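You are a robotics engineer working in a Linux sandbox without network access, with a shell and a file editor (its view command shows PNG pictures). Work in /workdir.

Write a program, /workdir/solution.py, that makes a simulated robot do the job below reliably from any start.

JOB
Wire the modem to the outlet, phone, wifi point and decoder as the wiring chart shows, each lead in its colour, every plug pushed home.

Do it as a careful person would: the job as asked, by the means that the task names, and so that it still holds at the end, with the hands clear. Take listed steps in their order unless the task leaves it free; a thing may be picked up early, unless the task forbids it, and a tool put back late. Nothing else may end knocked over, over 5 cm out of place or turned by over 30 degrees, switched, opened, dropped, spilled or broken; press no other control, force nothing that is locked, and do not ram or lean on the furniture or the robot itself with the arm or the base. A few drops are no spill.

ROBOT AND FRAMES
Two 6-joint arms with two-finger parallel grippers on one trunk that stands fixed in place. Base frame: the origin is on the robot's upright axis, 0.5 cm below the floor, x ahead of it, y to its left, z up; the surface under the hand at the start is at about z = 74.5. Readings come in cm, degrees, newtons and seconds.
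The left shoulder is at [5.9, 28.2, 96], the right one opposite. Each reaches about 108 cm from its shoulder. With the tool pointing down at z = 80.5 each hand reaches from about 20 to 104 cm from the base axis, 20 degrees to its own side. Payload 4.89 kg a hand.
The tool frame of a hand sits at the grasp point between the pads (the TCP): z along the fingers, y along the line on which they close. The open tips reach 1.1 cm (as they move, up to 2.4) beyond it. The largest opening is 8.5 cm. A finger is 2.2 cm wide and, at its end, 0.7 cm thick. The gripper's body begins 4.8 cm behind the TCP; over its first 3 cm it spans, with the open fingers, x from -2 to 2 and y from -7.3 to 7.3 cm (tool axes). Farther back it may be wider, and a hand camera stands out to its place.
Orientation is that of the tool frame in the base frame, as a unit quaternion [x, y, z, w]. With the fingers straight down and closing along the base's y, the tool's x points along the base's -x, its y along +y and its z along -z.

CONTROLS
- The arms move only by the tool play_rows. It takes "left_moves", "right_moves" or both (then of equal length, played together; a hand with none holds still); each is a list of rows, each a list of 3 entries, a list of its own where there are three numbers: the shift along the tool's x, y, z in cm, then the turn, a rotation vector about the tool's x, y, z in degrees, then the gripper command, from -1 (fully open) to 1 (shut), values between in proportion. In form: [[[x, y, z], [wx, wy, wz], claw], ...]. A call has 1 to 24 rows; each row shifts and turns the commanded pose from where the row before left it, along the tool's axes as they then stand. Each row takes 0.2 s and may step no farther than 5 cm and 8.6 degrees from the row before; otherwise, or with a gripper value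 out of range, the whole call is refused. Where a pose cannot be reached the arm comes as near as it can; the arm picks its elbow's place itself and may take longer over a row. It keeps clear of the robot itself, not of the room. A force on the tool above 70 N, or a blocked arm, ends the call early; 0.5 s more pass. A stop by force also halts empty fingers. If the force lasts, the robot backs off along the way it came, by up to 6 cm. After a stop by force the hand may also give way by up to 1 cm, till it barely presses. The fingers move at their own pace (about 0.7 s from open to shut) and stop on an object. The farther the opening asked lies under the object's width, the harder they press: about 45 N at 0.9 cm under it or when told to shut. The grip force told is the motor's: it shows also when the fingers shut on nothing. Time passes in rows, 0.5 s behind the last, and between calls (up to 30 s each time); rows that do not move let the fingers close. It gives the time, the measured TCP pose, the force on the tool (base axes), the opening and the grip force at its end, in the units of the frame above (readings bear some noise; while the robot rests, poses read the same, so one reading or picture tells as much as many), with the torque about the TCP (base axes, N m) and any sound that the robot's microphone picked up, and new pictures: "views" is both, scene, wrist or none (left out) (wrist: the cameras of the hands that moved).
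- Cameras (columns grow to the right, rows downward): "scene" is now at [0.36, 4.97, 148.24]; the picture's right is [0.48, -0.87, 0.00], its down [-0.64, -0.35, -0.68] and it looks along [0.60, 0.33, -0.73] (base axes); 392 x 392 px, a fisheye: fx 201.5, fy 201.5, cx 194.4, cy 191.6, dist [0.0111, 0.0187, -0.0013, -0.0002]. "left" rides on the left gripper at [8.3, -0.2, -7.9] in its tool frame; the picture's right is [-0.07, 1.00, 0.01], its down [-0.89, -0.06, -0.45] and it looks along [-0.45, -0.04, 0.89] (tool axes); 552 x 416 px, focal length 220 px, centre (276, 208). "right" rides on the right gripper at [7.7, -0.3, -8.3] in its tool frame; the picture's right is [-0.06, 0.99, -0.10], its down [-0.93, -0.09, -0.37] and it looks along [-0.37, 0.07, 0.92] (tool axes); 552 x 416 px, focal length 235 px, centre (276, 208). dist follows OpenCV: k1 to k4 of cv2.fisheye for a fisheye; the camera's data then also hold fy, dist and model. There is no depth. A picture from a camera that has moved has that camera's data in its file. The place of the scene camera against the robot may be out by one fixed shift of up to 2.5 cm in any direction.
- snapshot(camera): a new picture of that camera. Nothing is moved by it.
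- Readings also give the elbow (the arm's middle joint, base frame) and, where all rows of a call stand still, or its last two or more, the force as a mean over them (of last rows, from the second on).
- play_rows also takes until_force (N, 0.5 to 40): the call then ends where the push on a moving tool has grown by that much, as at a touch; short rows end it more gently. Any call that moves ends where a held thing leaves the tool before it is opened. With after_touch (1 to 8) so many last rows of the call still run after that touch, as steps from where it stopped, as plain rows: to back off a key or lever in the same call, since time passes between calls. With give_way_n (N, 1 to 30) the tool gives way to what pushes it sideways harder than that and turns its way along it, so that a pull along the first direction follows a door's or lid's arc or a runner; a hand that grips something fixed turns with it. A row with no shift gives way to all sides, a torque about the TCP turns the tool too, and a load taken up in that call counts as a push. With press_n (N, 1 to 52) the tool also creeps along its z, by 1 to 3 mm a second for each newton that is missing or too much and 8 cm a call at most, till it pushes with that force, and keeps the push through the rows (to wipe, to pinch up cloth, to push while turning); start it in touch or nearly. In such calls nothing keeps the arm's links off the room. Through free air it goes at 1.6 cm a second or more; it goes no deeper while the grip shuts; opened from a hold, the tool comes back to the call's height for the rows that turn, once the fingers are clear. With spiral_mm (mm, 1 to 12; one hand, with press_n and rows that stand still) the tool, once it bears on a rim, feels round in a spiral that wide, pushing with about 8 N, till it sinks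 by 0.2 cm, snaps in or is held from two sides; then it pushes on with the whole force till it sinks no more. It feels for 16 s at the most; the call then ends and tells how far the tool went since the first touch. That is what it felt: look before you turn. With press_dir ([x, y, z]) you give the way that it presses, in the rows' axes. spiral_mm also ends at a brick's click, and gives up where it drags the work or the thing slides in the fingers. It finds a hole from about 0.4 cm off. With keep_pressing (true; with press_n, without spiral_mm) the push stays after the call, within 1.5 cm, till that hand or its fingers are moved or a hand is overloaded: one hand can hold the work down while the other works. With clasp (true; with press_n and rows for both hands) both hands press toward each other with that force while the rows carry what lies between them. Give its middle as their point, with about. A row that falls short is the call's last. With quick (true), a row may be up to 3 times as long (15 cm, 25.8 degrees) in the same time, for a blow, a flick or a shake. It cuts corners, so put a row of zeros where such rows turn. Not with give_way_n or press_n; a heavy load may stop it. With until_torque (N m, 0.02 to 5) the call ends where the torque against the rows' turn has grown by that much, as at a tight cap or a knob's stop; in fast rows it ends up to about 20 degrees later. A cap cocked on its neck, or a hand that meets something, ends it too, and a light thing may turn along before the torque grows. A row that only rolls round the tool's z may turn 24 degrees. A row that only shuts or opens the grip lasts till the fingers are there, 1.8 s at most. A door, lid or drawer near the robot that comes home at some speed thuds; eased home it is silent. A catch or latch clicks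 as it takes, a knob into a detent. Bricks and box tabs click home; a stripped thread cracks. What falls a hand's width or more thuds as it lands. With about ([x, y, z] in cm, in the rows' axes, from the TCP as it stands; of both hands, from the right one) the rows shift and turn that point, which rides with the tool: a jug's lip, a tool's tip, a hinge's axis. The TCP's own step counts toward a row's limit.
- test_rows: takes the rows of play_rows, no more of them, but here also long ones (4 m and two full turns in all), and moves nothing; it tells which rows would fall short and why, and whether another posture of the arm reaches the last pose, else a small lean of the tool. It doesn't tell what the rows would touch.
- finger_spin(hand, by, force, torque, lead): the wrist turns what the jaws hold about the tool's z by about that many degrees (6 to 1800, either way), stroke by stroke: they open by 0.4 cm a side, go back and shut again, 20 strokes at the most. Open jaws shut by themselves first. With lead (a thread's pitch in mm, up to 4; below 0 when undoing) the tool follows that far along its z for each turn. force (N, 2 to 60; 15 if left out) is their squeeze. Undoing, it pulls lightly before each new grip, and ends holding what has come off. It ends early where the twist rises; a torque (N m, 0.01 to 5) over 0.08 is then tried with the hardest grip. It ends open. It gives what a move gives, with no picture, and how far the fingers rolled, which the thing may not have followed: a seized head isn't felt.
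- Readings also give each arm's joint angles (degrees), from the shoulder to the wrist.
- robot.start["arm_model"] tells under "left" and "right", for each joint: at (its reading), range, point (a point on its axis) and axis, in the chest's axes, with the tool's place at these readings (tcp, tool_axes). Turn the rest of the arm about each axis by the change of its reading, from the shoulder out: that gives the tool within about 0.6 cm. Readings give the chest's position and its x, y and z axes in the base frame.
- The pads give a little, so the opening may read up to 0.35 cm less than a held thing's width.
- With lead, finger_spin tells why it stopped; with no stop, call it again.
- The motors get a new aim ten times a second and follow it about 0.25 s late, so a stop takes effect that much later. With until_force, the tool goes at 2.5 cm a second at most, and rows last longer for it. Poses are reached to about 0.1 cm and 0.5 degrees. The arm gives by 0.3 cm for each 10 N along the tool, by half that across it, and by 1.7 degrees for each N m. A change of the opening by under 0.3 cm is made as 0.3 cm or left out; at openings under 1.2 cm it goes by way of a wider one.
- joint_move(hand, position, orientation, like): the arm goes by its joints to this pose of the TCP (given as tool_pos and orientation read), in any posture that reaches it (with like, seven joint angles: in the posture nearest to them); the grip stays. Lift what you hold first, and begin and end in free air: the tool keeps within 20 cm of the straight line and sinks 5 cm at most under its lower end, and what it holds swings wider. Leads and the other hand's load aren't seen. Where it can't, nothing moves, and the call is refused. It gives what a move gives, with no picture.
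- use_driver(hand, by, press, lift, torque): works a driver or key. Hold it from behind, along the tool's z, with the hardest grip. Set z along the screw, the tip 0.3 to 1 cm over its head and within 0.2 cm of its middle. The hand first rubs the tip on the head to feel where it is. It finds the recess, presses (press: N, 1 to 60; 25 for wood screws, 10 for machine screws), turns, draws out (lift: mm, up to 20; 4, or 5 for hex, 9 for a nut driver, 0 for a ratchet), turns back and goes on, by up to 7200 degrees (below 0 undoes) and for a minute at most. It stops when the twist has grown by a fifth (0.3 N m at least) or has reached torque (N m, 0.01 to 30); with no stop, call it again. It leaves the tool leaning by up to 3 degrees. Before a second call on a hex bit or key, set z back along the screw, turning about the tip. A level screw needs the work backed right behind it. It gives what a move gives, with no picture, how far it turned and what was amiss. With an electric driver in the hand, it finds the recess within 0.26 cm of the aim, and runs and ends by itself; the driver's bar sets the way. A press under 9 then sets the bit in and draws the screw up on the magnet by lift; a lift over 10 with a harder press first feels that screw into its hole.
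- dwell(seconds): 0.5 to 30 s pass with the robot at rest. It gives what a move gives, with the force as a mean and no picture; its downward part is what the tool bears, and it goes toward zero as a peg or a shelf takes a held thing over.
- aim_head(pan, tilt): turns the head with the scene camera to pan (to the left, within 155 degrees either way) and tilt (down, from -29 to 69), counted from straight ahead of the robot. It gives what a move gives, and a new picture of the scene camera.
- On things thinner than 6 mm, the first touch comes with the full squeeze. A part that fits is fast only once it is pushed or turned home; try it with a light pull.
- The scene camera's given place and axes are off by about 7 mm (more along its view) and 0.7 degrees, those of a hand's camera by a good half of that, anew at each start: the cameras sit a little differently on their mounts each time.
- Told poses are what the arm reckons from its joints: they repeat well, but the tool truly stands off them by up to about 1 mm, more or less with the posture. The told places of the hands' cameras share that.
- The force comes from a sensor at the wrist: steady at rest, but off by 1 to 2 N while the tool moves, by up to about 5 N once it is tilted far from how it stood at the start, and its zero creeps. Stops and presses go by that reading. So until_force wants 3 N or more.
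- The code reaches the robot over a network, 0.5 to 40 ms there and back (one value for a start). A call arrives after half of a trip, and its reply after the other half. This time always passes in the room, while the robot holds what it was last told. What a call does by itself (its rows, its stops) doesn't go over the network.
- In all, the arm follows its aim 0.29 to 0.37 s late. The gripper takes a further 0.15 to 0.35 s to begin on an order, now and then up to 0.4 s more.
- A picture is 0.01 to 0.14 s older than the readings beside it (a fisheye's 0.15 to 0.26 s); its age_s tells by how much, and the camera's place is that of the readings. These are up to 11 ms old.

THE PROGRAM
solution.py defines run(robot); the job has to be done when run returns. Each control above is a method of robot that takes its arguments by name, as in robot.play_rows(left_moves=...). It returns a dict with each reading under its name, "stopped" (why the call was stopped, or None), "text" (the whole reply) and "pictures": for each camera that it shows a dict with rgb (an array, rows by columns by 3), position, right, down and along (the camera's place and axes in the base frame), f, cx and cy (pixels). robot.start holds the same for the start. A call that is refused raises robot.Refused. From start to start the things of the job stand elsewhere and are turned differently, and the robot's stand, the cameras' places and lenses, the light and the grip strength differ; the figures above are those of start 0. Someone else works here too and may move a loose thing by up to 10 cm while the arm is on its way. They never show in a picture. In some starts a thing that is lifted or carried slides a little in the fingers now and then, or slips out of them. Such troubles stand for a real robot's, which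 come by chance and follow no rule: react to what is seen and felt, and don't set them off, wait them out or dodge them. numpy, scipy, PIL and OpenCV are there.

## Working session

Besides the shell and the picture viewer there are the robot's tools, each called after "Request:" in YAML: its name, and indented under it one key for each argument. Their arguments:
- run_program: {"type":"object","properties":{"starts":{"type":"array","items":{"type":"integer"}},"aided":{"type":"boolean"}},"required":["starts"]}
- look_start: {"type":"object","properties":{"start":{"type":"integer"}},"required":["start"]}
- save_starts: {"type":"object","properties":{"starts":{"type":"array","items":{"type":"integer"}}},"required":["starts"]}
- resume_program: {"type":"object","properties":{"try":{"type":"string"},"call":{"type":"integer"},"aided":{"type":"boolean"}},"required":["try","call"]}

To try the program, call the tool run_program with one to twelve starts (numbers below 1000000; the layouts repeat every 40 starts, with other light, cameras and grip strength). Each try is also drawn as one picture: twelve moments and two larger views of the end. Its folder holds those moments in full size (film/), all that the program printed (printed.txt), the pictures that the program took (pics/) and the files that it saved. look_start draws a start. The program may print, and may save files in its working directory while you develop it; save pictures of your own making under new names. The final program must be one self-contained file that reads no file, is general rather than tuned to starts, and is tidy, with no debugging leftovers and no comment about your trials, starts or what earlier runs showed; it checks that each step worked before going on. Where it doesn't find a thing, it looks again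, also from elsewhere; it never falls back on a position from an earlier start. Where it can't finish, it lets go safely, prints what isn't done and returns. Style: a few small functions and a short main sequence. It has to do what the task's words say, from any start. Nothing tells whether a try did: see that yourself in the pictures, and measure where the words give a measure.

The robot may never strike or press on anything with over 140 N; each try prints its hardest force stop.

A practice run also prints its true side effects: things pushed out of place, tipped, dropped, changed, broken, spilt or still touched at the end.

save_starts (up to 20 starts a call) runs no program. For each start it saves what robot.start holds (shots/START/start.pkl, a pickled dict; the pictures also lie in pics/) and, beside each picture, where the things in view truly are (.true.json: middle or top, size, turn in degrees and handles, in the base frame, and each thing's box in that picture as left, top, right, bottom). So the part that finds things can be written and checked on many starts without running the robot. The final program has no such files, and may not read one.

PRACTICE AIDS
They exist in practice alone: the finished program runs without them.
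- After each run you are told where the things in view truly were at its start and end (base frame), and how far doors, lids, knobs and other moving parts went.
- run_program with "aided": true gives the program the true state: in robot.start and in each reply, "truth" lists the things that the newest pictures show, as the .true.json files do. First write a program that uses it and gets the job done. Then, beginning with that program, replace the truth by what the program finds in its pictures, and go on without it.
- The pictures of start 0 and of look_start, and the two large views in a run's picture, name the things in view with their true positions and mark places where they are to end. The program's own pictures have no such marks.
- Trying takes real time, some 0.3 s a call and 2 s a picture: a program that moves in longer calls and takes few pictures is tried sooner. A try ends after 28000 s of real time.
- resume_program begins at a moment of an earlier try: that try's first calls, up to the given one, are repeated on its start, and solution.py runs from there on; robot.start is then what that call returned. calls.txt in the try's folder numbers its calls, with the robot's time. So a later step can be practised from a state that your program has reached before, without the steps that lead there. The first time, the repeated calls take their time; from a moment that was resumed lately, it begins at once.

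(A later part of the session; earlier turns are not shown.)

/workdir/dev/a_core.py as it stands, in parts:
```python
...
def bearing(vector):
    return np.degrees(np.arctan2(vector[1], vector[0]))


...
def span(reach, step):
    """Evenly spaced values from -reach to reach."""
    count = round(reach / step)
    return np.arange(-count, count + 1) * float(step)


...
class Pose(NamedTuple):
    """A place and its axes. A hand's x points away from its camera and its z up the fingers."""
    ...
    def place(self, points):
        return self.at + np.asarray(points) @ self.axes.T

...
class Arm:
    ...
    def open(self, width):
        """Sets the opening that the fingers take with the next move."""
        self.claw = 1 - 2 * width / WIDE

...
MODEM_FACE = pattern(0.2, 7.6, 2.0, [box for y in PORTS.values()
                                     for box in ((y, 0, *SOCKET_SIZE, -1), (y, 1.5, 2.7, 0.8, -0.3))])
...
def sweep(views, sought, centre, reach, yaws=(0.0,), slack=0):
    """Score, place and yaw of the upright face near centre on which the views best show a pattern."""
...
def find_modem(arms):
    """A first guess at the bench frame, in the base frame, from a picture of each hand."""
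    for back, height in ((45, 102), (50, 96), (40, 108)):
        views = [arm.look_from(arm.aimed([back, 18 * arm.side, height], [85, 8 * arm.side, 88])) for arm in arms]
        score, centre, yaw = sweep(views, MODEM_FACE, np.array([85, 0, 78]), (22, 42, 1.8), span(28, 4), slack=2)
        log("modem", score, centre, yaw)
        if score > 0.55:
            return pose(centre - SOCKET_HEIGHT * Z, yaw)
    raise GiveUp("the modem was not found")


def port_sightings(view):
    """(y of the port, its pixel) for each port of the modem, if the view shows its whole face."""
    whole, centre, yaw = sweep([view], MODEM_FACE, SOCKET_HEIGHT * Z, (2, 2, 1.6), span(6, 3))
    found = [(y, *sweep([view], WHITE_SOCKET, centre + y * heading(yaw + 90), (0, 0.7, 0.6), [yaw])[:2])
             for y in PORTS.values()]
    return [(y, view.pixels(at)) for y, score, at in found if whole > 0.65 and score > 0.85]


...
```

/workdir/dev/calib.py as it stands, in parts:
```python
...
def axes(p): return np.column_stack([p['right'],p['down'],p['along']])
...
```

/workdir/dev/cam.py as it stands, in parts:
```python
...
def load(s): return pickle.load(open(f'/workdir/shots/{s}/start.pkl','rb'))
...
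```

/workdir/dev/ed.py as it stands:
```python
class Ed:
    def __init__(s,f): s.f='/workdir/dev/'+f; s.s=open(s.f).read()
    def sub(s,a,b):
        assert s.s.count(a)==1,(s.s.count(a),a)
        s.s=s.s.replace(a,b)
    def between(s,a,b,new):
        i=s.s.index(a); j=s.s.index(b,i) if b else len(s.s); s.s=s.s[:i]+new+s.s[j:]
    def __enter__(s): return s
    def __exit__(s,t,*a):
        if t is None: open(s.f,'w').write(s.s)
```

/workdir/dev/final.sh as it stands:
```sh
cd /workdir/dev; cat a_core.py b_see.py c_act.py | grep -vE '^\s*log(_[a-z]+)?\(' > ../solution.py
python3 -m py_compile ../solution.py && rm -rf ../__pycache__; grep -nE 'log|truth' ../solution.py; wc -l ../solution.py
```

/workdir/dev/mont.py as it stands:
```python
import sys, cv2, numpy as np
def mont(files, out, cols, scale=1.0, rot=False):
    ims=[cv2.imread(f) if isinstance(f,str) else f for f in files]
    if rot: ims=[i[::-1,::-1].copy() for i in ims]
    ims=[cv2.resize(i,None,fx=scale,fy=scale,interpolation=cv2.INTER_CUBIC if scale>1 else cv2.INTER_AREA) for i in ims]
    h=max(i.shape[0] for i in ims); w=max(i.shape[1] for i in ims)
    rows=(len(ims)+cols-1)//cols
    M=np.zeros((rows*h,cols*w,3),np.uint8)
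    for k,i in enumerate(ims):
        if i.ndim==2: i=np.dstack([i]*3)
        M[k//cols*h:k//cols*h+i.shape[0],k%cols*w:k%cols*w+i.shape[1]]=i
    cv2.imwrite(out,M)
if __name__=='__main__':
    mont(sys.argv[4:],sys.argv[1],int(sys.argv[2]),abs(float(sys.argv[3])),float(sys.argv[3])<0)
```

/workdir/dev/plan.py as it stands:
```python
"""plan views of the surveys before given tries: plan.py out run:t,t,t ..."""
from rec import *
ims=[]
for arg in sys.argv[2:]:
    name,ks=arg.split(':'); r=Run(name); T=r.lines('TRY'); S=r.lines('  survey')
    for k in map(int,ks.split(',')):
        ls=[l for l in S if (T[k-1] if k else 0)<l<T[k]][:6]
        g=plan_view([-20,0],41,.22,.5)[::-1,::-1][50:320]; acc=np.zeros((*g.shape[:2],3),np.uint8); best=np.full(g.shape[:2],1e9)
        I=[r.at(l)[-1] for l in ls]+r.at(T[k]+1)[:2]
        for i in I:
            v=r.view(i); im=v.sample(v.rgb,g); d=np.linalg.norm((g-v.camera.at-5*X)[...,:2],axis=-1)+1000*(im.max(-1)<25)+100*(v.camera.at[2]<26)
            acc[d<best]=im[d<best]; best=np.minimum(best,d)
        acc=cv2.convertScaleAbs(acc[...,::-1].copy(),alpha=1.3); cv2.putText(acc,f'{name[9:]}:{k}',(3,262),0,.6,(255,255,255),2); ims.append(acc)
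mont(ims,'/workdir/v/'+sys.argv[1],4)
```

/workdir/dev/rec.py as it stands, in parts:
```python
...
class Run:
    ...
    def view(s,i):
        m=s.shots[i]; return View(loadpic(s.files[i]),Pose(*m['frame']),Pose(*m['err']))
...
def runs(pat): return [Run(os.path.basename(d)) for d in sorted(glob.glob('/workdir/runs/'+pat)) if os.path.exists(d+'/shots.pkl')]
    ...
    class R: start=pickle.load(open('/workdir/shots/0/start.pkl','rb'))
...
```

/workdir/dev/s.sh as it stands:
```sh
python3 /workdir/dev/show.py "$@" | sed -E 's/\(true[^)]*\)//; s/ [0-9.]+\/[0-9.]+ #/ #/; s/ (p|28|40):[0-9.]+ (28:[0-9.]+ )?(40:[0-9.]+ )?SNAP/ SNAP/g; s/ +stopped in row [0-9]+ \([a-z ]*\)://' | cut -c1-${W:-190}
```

Request:
run_program:
  starts: [34,35,36,37,38,39,6,8,14,25,27,29]
  aided: true

```text
start 34: the program ran to its end; ended at 40 s after 16 calls; force stops 0; side effects: none; picture: runs/019_start34/film.png
truly, at the start (base frame, cm): grey lead middle [69.9, 0.5, 73.7]; grey plug middle [66.1, 15.6, 73.9], turned 14.0 degrees; grey plug middle [73.1, 14.0, 73.9], turned 2.0 degrees; green lead middle [57.3, 30.8, 73.7]; green plug middle [53.7, 16.7, 73.9], turned 175.0 degrees; green plug middle [58.1, 16.1, 73.9], turned 173.0 degrees; blue lead middle [69.9, -15.4, 73.6]; blue plug middle [60.4, -3.8, 73.9], turned 37.0 degrees; blue plug middle [63.3, -3.0, 74.0], turned 33.0 degrees; yellow lead middle [57.0, 41.4, 74.0]; yellow plug middle [65.6, 30.7, 73.9], turned -129.0 degrees; yellow plug middle [64.1, 29.3, 74.1], turned -157.0 degrees
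truly, at the end (base frame, cm): grey lead middle [69.9, 0.5, 73.7]; grey plug middle [66.1, 15.6, 73.9], turned 14.0 degrees; grey plug middle [73.1, 14.0, 73.9], turned 2.0 degrees; green lead middle [57.3, 30.8, 73.7]; green plug middle [53.7, 16.7, 73.9], turned 175.0 degrees; green plug middle [58.1, 16.1, 73.9], turned 173.0 degrees; blue lead middle [69.9, -15.4, 73.6]; blue plug middle [60.4, -3.8, 73.9], turned 37.0 degrees; blue plug middle [63.3, -3.0, 74.0], turned 33.0 degrees; yellow lead middle [57.0, 41.4, 74.0]; yellow plug middle [65.6, 30.7, 73.9], turned -129.0 degrees; yellow plug middle [64.1, 29.3, 74.1], turned -157.0 degrees
Stopped: the modem was not found
Not plugged in: DSL, outlet, PHONE, phone, LAN 1, wifi point, LAN 2, decoder

start 35: the program ran to its end; ended at 926 s after 414 calls; force stops 0; side effects: none; picture: runs/019_start35/film.png
truly, at the start (base frame, cm): grey lead middle [76.8, -26.3, 75.2]; grey plug middle [69.0, -13.7, 75.5], turned 30.0 degrees; grey plug middle [73.6, -12.1, 75.5], turned 29.0 degrees; green lead middle [68.3, 8.7, 75.2]; green plug middle [56.2, -0.2, 75.5], turned 142.0 degrees; green plug middle [69.0, -7.9, 75.5], turned -179.0 degrees; blue lead middle [49.7, -24.4, 75.4]; blue plug middle [56.3, -14.7, 75.5], turned -65.0 degrees; blue plug middle [57.8, -11.3, 75.6], turned -55.0 degrees; yellow lead middle [76.6, 8.0, 75.3]; yellow plug middle [78.7, -6.6, 75.5], turned -163.0 degrees; yellow plug middle [83.3, -5.0, 75.5], turned -163.0 degrees
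truly, at the end (base frame, cm): grey lead middle [74.7, 9.4, 76.5]; grey plug middle [88.9, 21.9, 78.3], turned -97.0 degrees; green lead middle [72.1, 0.5, 76.5]; blue lead middle [72.5, -31.3, 76.6]; blue plug middle [78.6, -49.2, 78.3], turned -101.0 degrees; blue plug middle [83.7, -15.2, 78.2], turned -97.0 degrees; yellow lead middle [68.2, -24.7, 76.6]; yellow plug middle [81.0, -34.5, 78.3], turned -98.0 degrees; yellow plug middle [83.1, -19.2, 78.3], turned -98.0 degrees
All eight plugs are home.
truly - tries 13

start 36: the program ran to its end; ended at 1215 s after 541 calls; force stops 0; side effects: none; picture: runs/019_start36/film.png
truly, at the start (base frame, cm): grey lead middle [71.7, -22.5, 74.3]; grey plug middle [75.6, -6.3, 74.4], turned -24.0 degrees; grey plug middle [82.3, -14.1, 74.5], turned -20.0 degrees; green lead middle [63.4, 15.3, 74.1]; green plug middle [69.9, 1.2, 74.4], turned -140.0 degrees; green plug middle [78.7, 11.1, 74.4], turned -112.0 degrees; blue lead middle [73.9, -15.1, 74.1]; blue plug middle [64.6, -3.3, 74.4], turned 27.0 degrees; blue plug middle [67.1, -2.8, 74.4], turned 39.0 degrees; yellow lead middle [69.7, 30.8, 74.2]; yellow plug middle [69.4, 17.8, 74.4], turned -166.0 degrees; yellow plug middle [59.0, 20.7, 74.5], turned 107.0 degrees
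truly, at the end (base frame, cm): grey lead middle [70.1, 27.3, 76.2]; grey plug middle [81.1, 13.8, 77.3], turned -85.0 degrees; grey plug middle [78.1, 42.8, 77.3], turned -84.0 degrees; green lead middle [66.9, 18.0, 75.4]; green plug middle [81.6, 9.6, 77.3], turned -85.0 degrees; blue lead middle [72.5, -12.8, 75.5]; blue plug middle [82.0, 5.5, 77.3], turned -84.0 degrees; blue plug middle [85.5, -28.8, 77.3], turned -85.0 degrees; yellow lead middle [69.3, -8.8, 75.6]; yellow plug middle [84.0, -13.8, 77.3], turned -84.0 degrees; yellow plug middle [82.4, 1.4, 77.3], turned -85.0 degrees
All eight plugs are home.
truly - tries 17

start 37: the program ran to its end; ended at 1225 s after 516 calls; force stops 0; side effects: none; picture: runs/019_start37/film.png
truly, at the start (base frame, cm): grey lead middle [72.7, -31.1, 74.0]; grey plug middle [71.0, -16.4, 74.3], turned -8.0 degrees; grey plug middle [75.3, -17.0, 74.2], turned -8.0 degrees; green lead middle [51.9, 7.1, 73.8]; green plug middle [59.9, -5.0, 74.2], turned -142.0 degrees; green plug middle [63.4, -2.3, 74.2], turned -140.0 degrees; blue lead middle [66.8, -38.3, 73.8]; blue plug middle [63.4, -22.7, 74.2], turned 2.0 degrees; blue plug middle [67.6, -25.5, 74.2], turned 12.0 degrees; yellow lead middle [75.6, 16.3, 73.8]; yellow plug middle [73.2, 1.0, 74.2], turned 170.0 degrees; yellow plug middle [79.4, 3.3, 74.2], turned 161.0 degrees
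truly, at the end (base frame, cm): grey lead middle [70.7, 8.8, 75.8]; grey plug middle [80.1, 28.5, 77.0], turned -89.0 degrees; grey plug middle [80.0, -0.7, 77.0], turned -89.0 degrees; green lead middle [66.8, 2.8, 74.9]; green plug middle [80.1, 14.5, 77.0], turned -89.0 degrees; blue lead middle [72.7, -21.8, 75.6]; blue plug middle [80.1, -43.4, 77.0], turned -91.0 degrees; yellow lead middle [66.1, -22.0, 75.1]; yellow plug middle [80.1, -28.4, 77.0], turned -90.0 degrees
All eight plugs are home.
truly - tries 21

start 38: the program ran to its end; ended at 1225 s after 498 calls; force stops 0; side effects: none; picture: runs/019_start38/film.png
truly, at the start (base frame, cm): grey lead middle [61.2, -42.1, 74.2]; grey plug middle [67.7, -27.9, 74.6], turned -37.0 degrees; grey plug middle [71.6, -32.8, 74.6], turned -28.0 degrees; green lead middle [61.7, 3.6, 74.2]; green plug middle [55.8, -11.4, 74.6], turned 163.0 degrees; green plug middle [64.6, -10.1, 74.6], turned 171.0 degrees; blue lead middle [63.0, -33.9, 74.6]; blue plug middle [65.8, -20.9, 74.6], turned -26.0 degrees; blue plug middle [68.6, -19.7, 74.6], turned -20.0 degrees; yellow lead middle [71.7, 12.2, 74.2]; yellow plug middle [72.3, -3.8, 74.6], turned -174.0 degrees; yellow plug middle [78.7, 0.8, 74.6], turned -176.0 degrees
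truly, at the end (base frame, cm): grey lead middle [72.5, 5.2, 76.1]; grey plug middle [84.1, 17.9, 77.4], turned -100.0 degrees; green lead middle [66.4, -3.1, 75.5]; green plug middle [81.6, 4.1, 77.4], turned -99.0 degrees; blue lead middle [63.5, -33.6, 75.2]; blue plug middle [71.7, -53.1, 77.4], turned 80.0 degrees; yellow lead middle [61.8, -28.3, 75.5]; yellow plug middle [74.3, -38.3, 77.4], turned -100.0 degrees; yellow plug middle [76.9, -23.3, 77.4], turned -100.0 degrees
All eight plugs are home.
truly wifi point tries 15

start 39: the program ran to its end; ended at 928 s after 409 calls; force stops 0; side effects: none; picture: runs/019_start39/film.png
truly, at the start (base frame, cm): grey lead middle [81.5, -26.1, 73.9]; grey plug middle [74.9, -12.6, 74.2], turned 26.0 degrees; grey plug middle [81.4, -11.5, 74.2], turned 23.0 degrees; green lead middle [57.3, 12.0, 73.9]; green plug middle [56.3, -1.8, 74.2], turned -163.0 degrees; green plug middle [61.2, -3.0, 74.2], turned -175.0 degrees; blue lead middle [60.1, -18.0, 73.9]; blue plug middle [68.2, -5.9, 74.2], turned -40.0 degrees; blue plug middle [71.7, -8.5, 74.2], turned -39.0 degrees; yellow lead middle [80.3, 12.4, 73.9]; yellow plug middle [74.7, 0.1, 74.2], turned 145.0 degrees; yellow plug middle [78.2, -2.5, 74.2], turned 146.0 degrees
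truly, at the end (base frame, cm): grey lead middle [73.8, 16.9, 75.1]; grey plug middle [85.6, 30.7, 77.1], turned -88.0 degrees; green lead middle [72.7, 6.7, 75.3]; green plug middle [86.1, 16.6, 77.1], turned -88.0 degrees; blue lead middle [76.3, -24.5, 75.2]; blue plug middle [88.1, -41.3, 77.1], turned -89.0 degrees; yellow lead middle [75.2, -20.6, 75.6]; yellow plug middle [87.6, -26.3, 77.1], turned -88.0 degrees; yellow plug middle [87.1, -11.1, 77.1], turned -88.0 degrees
All eight plugs are home.
truly - tries 12

start 6: the program ran to its end; ended at 1534 s after 713 calls; force stops 0; side effects: none; picture: runs/019_start6/film.png
truly, at the start (base frame, cm): grey lead middle [76.1, -33.7, 73.8]; grey plug middle [75.3, -19.5, 74.2], turned 7.0 degrees; grey plug middle [78.0, -19.1, 74.2], turned -3.0 degrees; green lead middle [58.7, 12.2, 73.8]; green plug middle [55.8, -3.0, 74.2], turned 175.0 degrees; green plug middle [62.4, -1.5, 74.2], turned -179.0 degrees; blue lead middle [70.2, -14.1, 73.8]; blue plug middle [69.5, -1.0, 74.2], turned 26.0 degrees; blue plug middle [79.8, -2.9, 74.2], turned 3.0 degrees; yellow lead middle [62.4, 28.5, 73.9]; yellow plug middle [60.6, 13.6, 74.2], turned -173.0 degrees; yellow plug middle [68.7, 14.9, 74.2], turned -175.0 degrees
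truly, at the end (base frame, cm): grey lead middle [66.3, 19.8, 75.3]; grey plug middle [79.0, 6.2, 76.9], turned 92.0 degrees; grey plug middle [77.2, 35.7, 76.9], turned 93.0 degrees; green lead middle [66.4, 11.4, 75.4]; green plug middle [78.1, 21.7, 76.9], turned -86.0 degrees; green plug middle [79.3, 2.2, 76.9], turned -87.0 degrees; blue lead middle [72.1, -19.5, 75.4]; blue plug middle [81.3, -36.2, 76.9], turned -89.0 degrees; yellow lead middle [67.7, -11.2, 75.7]; yellow plug middle [80.6, -21.2, 76.9], turned 93.0 degrees
All eight plugs are home.
truly - tries 24

start 8: the program ran to its end; ended at 852 s after 386 calls; force stops 0; side effects: none; picture: runs/019_start8/film.png
truly, at the start (base frame, cm): grey lead middle [72.4, -29.2, 76.7]; grey plug middle [68.8, -15.4, 73.9], turned -1.0 degrees; grey plug middle [72.4, -18.1, 73.9], turned 17.0 degrees; green lead middle [56.6, 5.7, 73.5]; green plug middle [45.2, -5.5, 73.9], turned 141.0 degrees; green plug middle [56.4, -9.1, 73.9], turned 154.0 degrees; blue lead middle [59.4, -43.2, 73.5]; blue plug middle [56.7, -28.6, 73.9], turned 7.0 degrees; blue plug middle [59.8, -28.9, 73.9], turned 1.0 degrees; yellow lead middle [64.3, 21.5, 73.5]; yellow plug middle [68.3, 8.4, 73.9], turned -149.0 degrees; yellow plug middle [70.8, 7.6, 73.9], turned -159.0 degrees
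truly, at the end (base frame, cm): grey lead middle [65.0, 12.5, 77.3]; grey plug middle [74.5, -3.2, 76.8], turned -95.0 degrees; grey plug middle [76.9, 25.9, 76.8], turned -93.0 degrees; green lead middle [61.3, 3.1, 74.8]; green plug middle [74.2, -7.4, 76.8], turned -95.0 degrees; green plug middle [75.8, 12.0, 76.8], turned -94.0 degrees; blue lead middle [61.1, -27.8, 74.9]; blue plug middle [71.0, -45.8, 76.8], turned -96.0 degrees; yellow lead middle [58.9, -21.5, 74.9]; yellow plug middle [72.2, -30.9, 76.8], turned -95.0 degrees
All eight plugs are home.
truly - tries 12

start 14: the program ran to its end; ended at 1083 s after 489 calls; force stops 0; side effects: none; picture: runs/019_start14/film.png
truly, at the start (base frame, cm): grey lead middle [75.0, -39.0, 74.2]; grey plug middle [71.9, -25.2, 74.5], turned -7.0 degrees; grey plug middle [81.4, -24.4, 74.5], turned -18.0 degrees; green lead middle [70.0, 3.2, 74.2]; green plug middle [69.5, -10.4, 74.5], turned -167.0 degrees; green plug middle [74.3, -11.5, 74.5], turned -172.0 degrees; blue lead middle [63.9, -40.1, 74.2]; blue plug middle [59.2, -26.7, 74.5], turned -2.0 degrees; blue plug middle [63.1, -25.3, 74.5], turned 20.0 degrees; yellow lead middle [74.4, 15.3, 74.2]; yellow plug middle [72.8, 0.7, 74.5], turned -178.0 degrees; yellow plug middle [77.2, 0.9, 74.5], turned -178.0 degrees
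truly, at the end (base frame, cm): grey lead middle [74.6, 6.9, 75.4]; grey plug middle [88.8, 19.9, 77.2], turned -97.0 degrees; green lead middle [72.0, -1.7, 75.5]; green plug middle [87.0, 6.0, 77.2], turned -97.0 degrees; blue lead middle [70.4, -32.8, 75.3]; blue plug middle [83.8, -17.2, 77.2], turned -97.0 degrees; blue plug middle [79.0, -51.4, 77.2], turned -99.0 degrees; yellow lead middle [70.1, -27.1, 75.9]; yellow plug middle [81.1, -36.5, 77.2], turned -98.0 degrees; yellow plug middle [83.3, -21.1, 77.2], turned -98.0 degrees
All eight plugs are home.
truly - tries 18

start 25: the program ran to its end; ended at 923 s after 385 calls; force stops 0; side effects: none; picture: runs/019_start25/film.png
truly, at the start (base frame, cm): grey lead middle [72.5, -29.2, 74.1]; grey plug middle [81.2, -17.9, 74.3], turned -49.0 degrees; grey plug middle [78.0, -16.0, 74.2], turned -13.0 degrees; green lead middle [66.9, 12.4, 73.8]; green plug middle [60.8, -1.5, 74.2], turned 166.0 degrees; green plug middle [73.6, -2.2, 74.2], turned -173.0 degrees; blue lead middle [73.7, -25.8, 74.0]; blue plug middle [62.8, -15.6, 74.2], turned 39.0 degrees; blue plug middle [66.6, -13.1, 74.2], turned 40.0 degrees; yellow lead middle [71.5, 28.1, 73.8]; yellow plug middle [74.6, 13.4, 74.2], turned -175.0 degrees; yellow plug middle [79.8, 17.7, 74.2], turned 176.0 degrees
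truly, at the end (base frame, cm): grey lead middle [73.0, 19.1, 75.3]; grey plug middle [83.8, 5.2, 77.0], turned -88.0 degrees; grey plug middle [82.1, 34.4, 77.1], turned -86.0 degrees; green lead middle [69.9, 9.2, 75.2]; green plug middle [84.1, 1.1, 77.0], turned -87.0 degrees; green plug middle [83.0, 20.4, 77.0], turned -86.0 degrees; blue lead middle [77.2, -20.7, 75.0]; blue plug middle [86.3, -37.4, 77.0], turned -87.0 degrees; blue plug middle [84.3, -3.1, 77.0], turned -86.0 degrees; yellow lead middle [72.8, -17.2, 75.7]; yellow plug middle [85.5, -22.4, 77.0], turned -87.0 degrees
All eight plugs are home.
truly - tries 12

start 27: the program ran to its end; ended at 1062 s after 458 calls; force stops 0; side effects: none; picture: runs/019_start27/film.png
truly, at the start (base frame, cm): grey lead middle [74.3, -31.8, 75.1]; grey plug middle [76.7, -16.0, 75.5], turned -14.0 degrees; grey plug middle [83.5, -21.6, 75.5], turned -17.0 degrees; green lead middle [64.8, 1.9, 75.2]; green plug middle [62.1, -12.8, 75.5], turned 175.0 degrees; green plug middle [66.1, -12.0, 75.5], turned 173.0 degrees; blue lead middle [53.5, -34.4, 75.1]; blue plug middle [60.9, -21.0, 75.7], turned -8.0 degrees; blue plug middle [62.6, -25.3, 75.5], turned -17.0 degrees; yellow lead middle [79.1, 3.6, 75.1]; yellow plug middle [75.3, -10.6, 75.5], turned 178.0 degrees; yellow plug middle [78.0, -10.5, 75.5], turned 159.0 degrees
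truly, at the end (base frame, cm): grey lead middle [80.2, 7.9, 76.1]; grey plug middle [89.3, 19.4, 78.2], turned -99.0 degrees; green lead middle [72.4, -2.0, 76.4]; blue lead middle [70.5, -32.5, 76.5]; blue plug middle [83.8, -17.7, 78.2], turned -98.0 degrees; blue plug middle [78.5, -51.8, 78.2], turned -100.0 degrees; yellow lead middle [68.3, -26.9, 76.5]; yellow plug middle [80.9, -37.0, 78.2], turned -99.0 degrees; yellow plug middle [83.2, -21.6, 78.2], turned -99.0 degrees
All eight plugs are home.
truly - tries 15

start 29: the program ran to its end; ended at 860 s after 387 calls; force stops 0; side effects: none; picture: runs/019_start29/film.png
truly, at the start (base frame, cm): grey lead middle [67.0, -20.9, 73.9]; grey plug middle [65.8, -6.2, 74.2], turned -12.0 degrees; grey plug middle [76.5, -8.1, 74.2], turned -27.0 degrees; green lead middle [66.7, 12.1, 74.0]; green plug middle [59.6, -0.6, 74.2], turned 160.0 degrees; green plug middle [63.7, -2.3, 74.2], turned 159.0 degrees; blue lead middle [47.0, -18.5, 73.9]; blue plug middle [52.9, -5.0, 74.2], turned -31.0 degrees; blue plug middle [57.8, -8.3, 74.2], turned -34.0 degrees; yellow lead middle [69.5, 14.4, 74.3]; yellow plug middle [73.5, -0.5, 74.3], turned -159.0 degrees; yellow plug middle [78.1, 3.6, 74.2], turned -167.0 degrees
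truly, at the end (base frame, cm): grey lead middle [71.2, 11.1, 75.3]; grey plug middle [86.5, 22.5, 77.0], turned -103.0 degrees; grey plug middle [80.0, -6.1, 77.0], turned -104.0 degrees; green lead middle [67.9, 2.3, 75.1]; green plug middle [79.1, -10.2, 77.0], turned -103.0 degrees; green plug middle [83.4, 8.8, 77.0], turned -103.0 degrees; blue lead middle [63.4, -28.4, 75.1]; blue plug middle [78.2, -14.1, 77.0], turned -102.0 degrees; blue plug middle [70.5, -47.7, 77.0], turned -104.0 degrees; yellow lead middle [64.9, -23.6, 75.8]; yellow plug middle [77.3, -18.0, 77.0], turned 77.0 degrees; yellow plug middle [73.8, -33.1, 77.1], turned 78.0 degrees
All eight plugs are home.
truly wifi point tries 11
```

```bash
cd /workdir; cat runs/019_start34/log.txt; grep -h "^modem" runs/01*/log.txt | awk '{print $2}' | sort -n | tr '\n' ' '; echo; grep -c "^modem" runs/01*/log.txt | grep -v ":[01]$"; grep -c "^calibrate" runs/01*/log.txt | grep -v ":[02]$"; python3 dev/mont.py v/a.png 3 -0.8 $(ls runs/019_start34/pics/*.png | grep -v 000_)
python3 - <<'E'
import json,glob
for s in range(40):
    for f in glob.glob(f'/workdir/shots/{s}/pics/*scene.true.json'):
        T=json.load(open(f))
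        if s==34: print(str(T)[:1500])
E
```

```text
modem 0.54 [76.24 16.34 78.  ] 8.00
modem 0.54 [77.71 18.9  76.6 ] 12.00
modem 0.53 [76.21 16.54 78.  ] 8.00
0.44 0.44 0.53 0.54 0.54 0.56 0.58 0.59 0.67 0.69 0.71 0.73 0.73 0.73 0.74 0.75 0.75 0.75 0.76 0.76 0.76 0.77 0.77 0.77 0.78 0.78 0.79 0.79 0.79 0.79 0.79 0.79 0.79 0.79 0.79 0.79 0.80 0.80 0.80 0.80 0.80 0.80 0.80 0.81 0.81 0.81 0.81 0.81 0.81 0.81 0.82 0.82 0.82 0.82 0.83 0.83 0.83 0.83 0.85 0.86 
runs/011_start5/log.txt:2
runs/012_start5/log.txt:2
runs/019_start34/log.txt:3
{'time_s': 0.0, 'things': [{'name': 'grey lead', 'centre': [69.9, 0.5, 73.7], 'corners': [[66.6, 13.6, 73.9], [66.8, -10.1, 74.0], [70.5, -9.7, 74.1], [73.1, 11.9, 73.9]], 'top_z': 74.2, 'box': [196, 168, 238, 181]}, {'name': 'grey plug', 'centre': [66.1, 15.6, 73.9], 'size': [1.4, 1.3, 4.6], 'yaw': 14.0, 'tilt': 90, 'foot_top_z': [73.3, 74.6]}, {'name': 'grey plug', 'centre': [73.1, 14.0, 73.9], 'size': [1.4, 1.3, 4.6], 'yaw': 2.0, 'tilt': 90, 'foot_top_z': [73.3, 74.6]}, {'name': 'green lead', 'centre': [57.3, 30.8, 73.7], 'corners': [[56.1, 41.3, 74.2], [53.9, 18.8, 73.9], [58.4, 18.2, 73.9], [59.6, 41.1, 73.7]], 'top_z': 74.2, 'box': [141, 179, 183, 192]}, {'name': 'green plug', 'centre': [53.7, 16.7, 73.9], 'size': [1.4, 1.3, 4.6], 'yaw': 175.0, 'tilt': 90, 'foot_top_z': [73.3, 74.6]}, {'name': 'green plug', 'centre': [58.1, 16.1, 73.9], 'size': [1.4, 1.3, 4.6], 'yaw': 173.0, 'tilt': 90, 'foot_top_z': [73.3, 74.6]}, {'name': 'blue lead', 'centre': [69.9, -15.4, 73.6], 'corners': [[64.4, -4.8, 74.1], [61.7, -5.5, 73.9], [73.5, -25.6, 73.5], [76.5, -23.5, 73.5]], 'top_z': 74.2, 'box': [228, 170, 263, 186]}, {'name': 'blue plug', 'centre': [60.4, -3.8, 73.9], 'size': [1.4, 1.3, 4.6], 'yaw': 37.0, 'tilt': 90, 'foot_top_z': [73.3, 74.6]},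 {'name': 'blue plug', 'centre': [63.3, -3.0, 74.0], 'size': [1.4, 1.3, 4.6], 'yaw': 33.0, 'tilt': 87, 'foot_top_z': [73.2, 74.7]}, {'name': 'yellow lead', 'centre': [57.0, 41.4, 74.0], 'corners': [[52.4, 51.4, 73.7], [50.2, 49.2, 74.2], [63.
```

View /workdir/v/a.png

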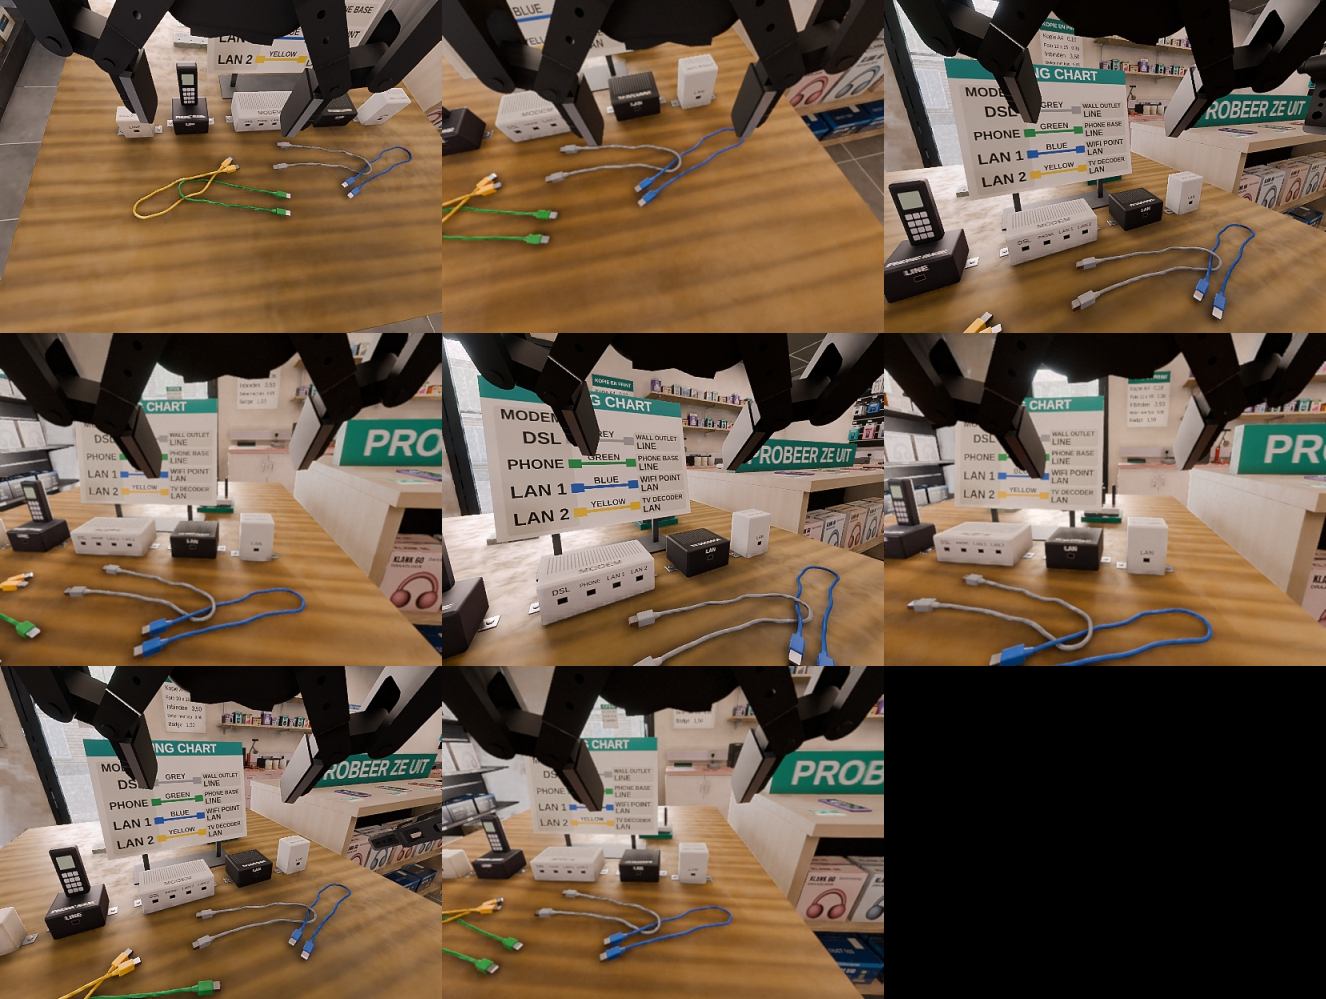

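```bash
cd /workdir/dev; cat > t32.py <<'E'
from rec import *
from multiprocessing import Pool
cv2.setNumThreads(1)
def job(name):
    r=Run(name); V=[r.view(i) for i in (2,3)]; F=Pose(*r.shots[-1]['frame']); out=[]
    for slack in (2,4,6):
        s,c,y=sweep(V,MODEM_FACE,np.array([85,0,78]),(22,42,1.8),span(28,4),slack=slack)
        out.append([s,*(F.place(c)-3.44*Z),y+bearing(F.axes[:,0])])
    return out
N=[r.name for r in runs('01[2679]_*')]; R=np.array(Pool(2).map(job,N)); ok=np.array([n!='019_start34' for n in N])
for k in range(3): print(np.sort(R[:,k,0])[:8],abs(R[ok,k,1:]).max(0),R[ok,k,1:].std(0))
print(R[~ok])
for i in np.argsort(R[:,0,0])[:5]: print(N[i],R[i].ravel())
E
time python3 t32.py; grep -h "^calibrate" ../runs/01[2679]*/log.txt | python3 -c "
import sys,re,numpy as np
np.set_printoptions(suppress=True,precision=2,linewidth=200)
A=np.array([[float(x) for x in re.findall(r'-?\d+\.?\d*',l)] for l in sys.stdin]); print(A.shape); print(A.min(0)); print(A.max(0)); print(A.std(0)); print(np.sort(A[:,0])[:10])"; grep -hE "^(outlet|phone|decoder|wifi)" ../runs/01[2679]*/log.txt | sed 's/wifi point/wifi/' | python3 -c "
import sys,re,numpy as np
np.set_printoptions(suppress=True,precision=2,linewidth=200)
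L=list(sys.stdin)
for n in ('outlet','phone','decoder','wifi'):
    A=np.array([[float(x) for x in re.findall(r'-?\d+\.?\d*',l)] for l in L if l.startswith(n)]); print(n,A.min(0),A.max(0),np.sort(A[:,:2].min(1))[:5])"
```

```text
[0.44 0.54 0.56 0.67 0.69 0.71 0.73 0.73] [1.4  1.01 1.01 2.19] [0.49 0.31 0.39 1.25]
[0.62 0.64 0.65 0.67 0.69 0.71 0.72 0.73] [1.67 1.02 1.34 2.38] [0.59 0.3  0.45 1.3 ]
[0.65 0.66 0.67 0.69 0.69 0.72 0.73 0.73] [1.31 1.03 1.15 2.38] [0.63 0.35 0.47 1.24]
[[[ 0.54 76.24 16.34 74.56  8.  ]
  [ 0.62 77.52 18.74 73.56  8.  ]
  [ 0.65 77.57 18.35 73.76  8.  ]]]
012_start5 [ 0.44  0.05  0.19  0.48  1.    0.64  0.44  0.4   0.48  1.    0.72  0.05 -0.01  0.08  1.  ]
019_start34 [ 0.54 76.24 16.34 74.56  8.    0.62 77.52 18.74 73.56  8.    0.65 77.57 18.35 73.76  8.  ]
016_start13 [ 0.56 -0.38 -0.4   0.16 -2.06  0.65 -0.79 -0.78  0.56 -2.06  0.66 -1.16  0.03 -0.04 -2.06]
017_start30 [ 0.67  0.48 -1.01 -0.37 -1.01  0.67  0.88 -1.02 -0.37 -1.01  0.67  1.28 -1.03 -0.57 -1.01]
012_start21 [ 0.69  0.04 -0.77  0.39 -1.95  0.69  0.04 -0.77  0.39 -1.95  0.69  0.04 -0.77  0.39 -1.95]
(94, 14)
[28.    0.04  0.15 -1.4  -1.01 -0.9  -2.18 -0.49 -0.47 -0.9  -0.72 -0.61 -0.62 -0.25]
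[28.    0.1   1.05  0.86  0.91  1.06  2.25  0.53  0.53  0.87  0.69  0.95  0.64  0.46]
[0.   0.01 0.15 0.49 0.31 0.4  1.24 0.24 0.25 0.44 0.26 0.26 0.24 0.2 ]
[28. 28. 28. 28. 28. 28. 28. 28. 28. 28.]
outlet [ 0.8   0.96 -0.32 35.41  3.31  3.36] [ 0.93  0.99  0.06 35.57  3.61  3.6 ] [0.8  0.82 0.82 0.83 0.83]
phone [ 0.72  0.78 -0.14 21.47  3.31  3.36] [ 0.87  0.92  0.06 21.54  3.61  3.6 ] [0.72 0.73 0.73 0.75 0.77]
decoder [  0.68   0.72  -0.06 -21.53   3.3    3.35] [  0.87   0.92   0.14 -21.47   3.61   3.6 ] [0.68 0.69 0.71 0.72 0.74]
wifi [  0.82   0.96  -0.14 -36.6    3.28   3.35] [  0.92   0.99   0.06 -36.44   3.61   3.6 ] [0.82 0.82 0.83 0.84 0.85]
real	1m19.876s
user	2m35.619s
sys	0m0.224s
```

```bash
cd /workdir/dev; python3 - <<'E'
from ed import Ed
with Ed('a_core.py') as e:
    e.sub('span(28, 4), slack=2)','span(28, 4), slack=5)'); e.sub('if score > 0.55:','if score > 0.5:'); e.sub('(2, 2, 1.6), span(6, 3))','(2.8, 3, 2.2), span(6, 3))')
E
cd ..; for s in 6 37 14 36; do W=170 sh dev/s.sh 019_start$s; done
```

```text
0 s1 aside l cord #0 op0.4
1 s12 DSL r 0.94@-3.4,-19.3,0.7/82 cord #1 op0.35 shift -15.3,-38.0,2.6/-94,0,5
2 s1 DSL r 0.92@-12.7,-28.0,0.7/78 body-slide #2 op1.44 HELD 0.7,0.0,-2.2/0,0,-15 true -1.8,0.1,-1.5/-1,0,-15 p:1.9 28:1.95 40:2.01 52:2.04 p:1.97 28:1.98 40:2.01 52:2.04
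3 s2 outlet l 0.91@-3.6,6.0,0.7/31 body #3 op1.31 SQUARE rol0.77 reg1.44 HELD 0.6,0.0,-2.3/0,0,-15 true 0.5,0.0,-2.3/180,0,15 SNAP
4 s1 DSL r 1.17@-17.0,-10.1,1.0/-81,15,2 cov0.16 body-slide #4 op1.41 HELD 0.6,0.0,-2.2/0,0,-14 true -0.2,0.0,-2.0/179,0,10 p:1.41 28:1.47 40:1.62 52:1.93 p:1.88 28:1.9 4
5 s3 phone l 1.10@-14.8,0.2,0.7/-75 cov0.08 cord #5 op0.4 shift -21.1,4.2,2.6/-112,0,5
6 s1 phone l 1.18@-16.5,-0.2,0.7/-66 body #6 op1.41 SNAP
7 s1 PHONE l 1.16@-10.8,6.6,0.7/-72 body #7 op1.44 p:0.62 28:0.76 40:0.81 52:1.4 SNAP
8 s2 wifi point r 1.08@-1.4,-1.7,0.7/60 cord #8 op0.4 shift -12.9,-5.4,2.6/80,0,5
9 s1 wifi point r 1.08@-9.9,-1.6,0.7/67 cov0.16 body-slide #9 op1.44 HELD 0.5,-0.0,-2.7/0,0,-30 true -0.7,0.0,-1.9/1,0,-30 p:1.67 28:2.02 40:2.05 52:2.06 p:2. 28:2.03 40:
10 s1 LAN 1 r 1.29@-12.5,-10.3,0.7/117 body #10 op1.41 SNAP
11 s9 LAN 2 l 1.22@-42.7,-1.8,0.7/-121 body #11 op1.41 SNAP
12 s11 decoder r 0.33@-8.1,-6.0,0.7/-167(FALSE)
13 s0 draw r cord #12 op0.4 shift -17.1,-16.7,2.6/49,0,5 !carry stopped -23.2,-3.0,7.0/-9,0,5 F[-6  0 -1] op0.4 the force on the tool ch
14 s11 decoder r 0.33@-7.7,-6.0,0.7/-12(FALSE)
15 s0 draw r cord #13 op0.4 shift -17.1,-16.7,2.6/49,0,5
16 s7 decoder r 0.43@-18.8,-11.0,0.7/-23(FALSE)
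17 s0 draw r cord #14 op0.4 shift -14.1,1.7,2.6/-51,0,5
18 s2 decoder r 0.50@-16.1,2.4,0.7/102(FALSE)
19 s0 draw r cord #15 op0.4 shift -10.8,-1.1,2.6/-56,0,5
20 s6 decoder r 0.52@-18.3,-0.4,0.7/120(FALSE) cov0.16 body #16 op0.4 shift -19.3,-23.1,2.7/-127,0,15 !carry stopped -17.9,-8.6,7.3/38,0,16 F[4 1 0] op0.4 the force on th
21 s5 decoder r 0.53@-17.6,-3.4,0.7/-78(FALSE) body #17 op0.4 shift -17.2,-10.9,2.7/-81,0,15
22 s7 decoder r 1.19@-43.8,-17.4,0.7/-175 cord #18 op1.41 shift -30.6,-28.6,2.6/45,0,5
23 s1 decoder r 1.17@-31.9,-29.5,1.2/-114,-23,5 body #19 op1.31 SQUARE rol0.77 reg1.44 HELD 0.6,0.0,-2.3/0,0,-15 true 0.6,0.0,-2.3/-179,0,16 SNAP
0 s1 aside l cord #0 op0.4
1 s6 DSL r 0.99@-5.8,-10.2,0.7/81 body #1 op1.49 HELD 0.6,-0.0,-2.2/0,0,-15 true 0.6,-0.0,-2.2/0,0,-8 p:0.49 s:0.69 28:0.73 40:0.89 52:1.46 SNAP
2 s1 outlet l 1.04@-12.3,-5.9,1.2/58,-44,10 body #2 op2.05 SQUARE rol0.79 reg0.0 !carry stopped -22.6,22.9,15.6/-80,0,15 F[-1 -1  0] op0.0
3 s1 outlet l 0.51@-18.2,2.7,0.7/-155(FALSE) cov1.18 cord #3 op0.33 shift -17.5,32.6,2.6/80,0,5 !carry stopped -14.7,6.9,7.0/-158,0,5 F[ 5  0 -2] op0.3 the force on the t
4 s1 outlet l 0.95@-6.3,21.8,1.1/33,-4,-18 body #4 op1.49 SNAP
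5 s6 PHONE l 0.72@-16.6,8.9,0.7/-28 cov0.39 body #5 !blocked -17.6,9.5,3.6/-28,0,15 F[0 0 1] op2.9 the force on the tool changed by 
6 s2 PHONE l 0.75@-16.6,9.0,0.7/-27 cov0.39 cord #6 op0.43 shift -24.7,7.5,2.6/-53,0,5
7 s3 PHONE l 1.14@-19.9,1.5,0.7/-53 body #7 op1.49 SNAP
8 s2 phone l 0.80@-2.4,7.4,0.7/-15 body #8 !blocked -3.2,7.5,6.5/-15,0,4 F[0 1 1] op2.1 the force on the tool changed by as
9 s1 phone l 0.78@-2.4,7.3,0.7/-15 cov0.08 cord #9 !blocked -3.4,7.6,6.4/-16,0,50 F[-2 -1  0] op2.8 the force on the tool changed b
10 s2 phone l 0.78@-2.4,7.3,0.7/-15 cov0.08 body #10 !blocked -3.5,7.6,6.3/-15,0,15 F[ 1 -1  0] op2.1 the force on the tool changed b
11 s2 phone l 0.79@-2.4,7.3,0.7/-15 cord #11 op0.0
12 s1 phone l 1.05@-2.4,8.5,0.7/-24 cord #12 op0.69 shift -25.3,24.2,2.6/128,0,5
13 s1 phone l 1.10@-22.7,28.9,0.7/105 body #13 op1.49 SNAP
14 s3 wifi point l 1.14@-27.5,-2.4,0.7/-157 cord #14 op0.36 shift -21.4,-5.8,2.6/-121,0,5
15 s1 LAN 1 r 1.21@-23.4,-8.7,0.7/-130 body #15 op1.49 SNAP
16 s1 wifi point l 1.12@-28.1,-5.2,0.7/-153 body #16 op1.49 shift -26.8,-12.6,2.7/-129,0,15
17 s1 wifi point r 1.18@-26.5,-11.7,0.7/-132 body #17 op1.49 SNAP
18 s2 LAN 2 r 1.12@-32.6,2.6,0.7/-92 body #18 op1.49 SNAP
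19 s2 decoder r 0.93@-40.7,-8.7,0.7/-153 cord #19 op1.49 shift -29.1,-30.1,2.6/49,0,5
20 s3 decoder r 0.98@-28.9,-30.3,0.7/-125 body #20 op1.49 SNAP
0 s1 aside l #0
1 s1 aside l cord #1 op0.44
2 s4 aside l #2
3 s3 DSL r 0.97@-2.3,-9.4,0.7/79 cov0.08 body #3 op1.41 p:0.47 s:0.83 SNAP
4 s1 outlet l 1.04@-13.3,4.0,0.7/46 body #4 op1.41 SNAP
5 s4 aside l #5
6 s4 aside l #6
7 s4 aside l #7
8 s2 phone l 1.09@-10.3,5.1,0.7/-60 body #8 op1.41 SNAP
9 s1 PHONE r 1.23@-17.3,3.7,0.7/-62 body #9 op1.41 SNAP
10 s5 aside l #10
11 s6 aside l #11
12 s7 aside l #12
13 s2 wifi point r 1.05@-20.4,-12.8,0.7/118 body #13 op1.41 HELD 0.6,0.0,-2.3/0,0,-15 true 0.3,-0.1,-2.7/0,0,-5 p:0.45 s:0.55 28:0.84 40:1.28 52:1.93 SNAP
14 s1 LAN 1 r 1.10@-21.2,-21.8,0.7/61 body #14 op1.41 SNAP
15 s7 decoder r 0.22@-6.6,13.4,0.7/-167
16 s10 LAN 2 r 1.29@-39.2,4.5,0.7/-102 body #15 op1.44 SNAP
17 s1 decoder r 1.29@-46.9,1.6,0.7/-174 body #16 op1.44 SNAP
0 s1 aside l cord #0 op0.36
1 s11 DSL r 0.96@-2.7,-21.6,0.7/64 cord #1 op1.48 shift -11.4,0.4,2.7/68,0,30
2 s1 DSL l 0.91@-3.9,-11.3,0.7/3 body #2 op1.48 SNAP
3 s1 outlet l 1.05@-10.0,11.0,1.4/65,-12,-12 body-slide #3 op1.48 HELD 0.6,0.0,-2.4/0,0,-27 true 0.6,0.0,-2.5/0,0,-33 p:0.04 s:0.58 SNAP
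4 s3 phone l 1.10@-3.6,3.9,0.7/-43 cord #4 op0.4 shift -26.9,17.5,2.6/-43,0,5
5 s1 phone l 1.17@-15.8,9.4,0.7/-36 body #5 op1.48 SNAP
6 s1 PHONE l 1.17@-17.0,1.9,0.7/-61 body #6 op1.48 SNAP
7 s2 wifi point r 1.20@-16.8,-8.8,0.7/124 body #7 op1.48 SNAP
8 s1 LAN 1 r 1.16@-14.6,-23.7,0.7/57 body #8 op1.48 SNAP
9 s7 LAN 2 l 1.11@-45.0,-7.7,1.1/-94,-3,-4 body #9 op1.4 SQUARE rol0.79 reg1.48 SNAP
10 s9 decoder l 0.35@-10.6,-7.6,0.7/-164(FALSE)
11 s0 draw l cord #10 op0.43 shift -12.6,-19.7,2.6/71,0,5 !carry stopped -25.9,-6.0,7.0/14,0,5 F[-6  0 -2] op0.4 the force on the tool cha
12 s9 decoder r 0.67@-53.1,-8.6,0.7/-171(FALSE) body #11 op0.0
13 s6 decoder l 0.66@-53.1,-8.7,0.7/-171(FALSE) body-slide #12 op0.0
14 s8 decoder l 0.69@-53.0,-8.7,0.7/-171(FALSE) body-slide #13 op0.0
15 s5 decoder l 0.69@-53.2,-8.8,0.7/-171(FALSE) cord #14 op0.4 shift -25.1,-25.9,2.6/-135,0,5
16 s1 decoder r 1.21@-24.7,-31.9,0.7/-83 body #15 op1.48 SNAP
```

```bash
cd /workdir/dev; python3 plan.py a.png 019_start6:1,11,12,22 019_start36:1,9,12 019_start14:1,2,8,16 019_start37:1; cat > gp.py <<'E'
"""gp.py RUN:k,k ... grasp pictures"""
import sys,cv2; from mont import mont
ims=[]
for a in sys.argv[1:]:
    n,ks=a.split(':'); G=cv2.imread(f'/workdir/runs/{n}/grasps.jpg')
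    ims+=[G[k//5*301:k//5*301+301,k%5*301:k%5*301+301] for k in map(int,ks.split(','))]
mont(ims,'/workdir/v/b.png',5)
E
python3 gp.py 019_start14:0,1,2,5 019_start6:2,4,9 019_start36:11 019_start37:2,8
```

```text
(no output)
```

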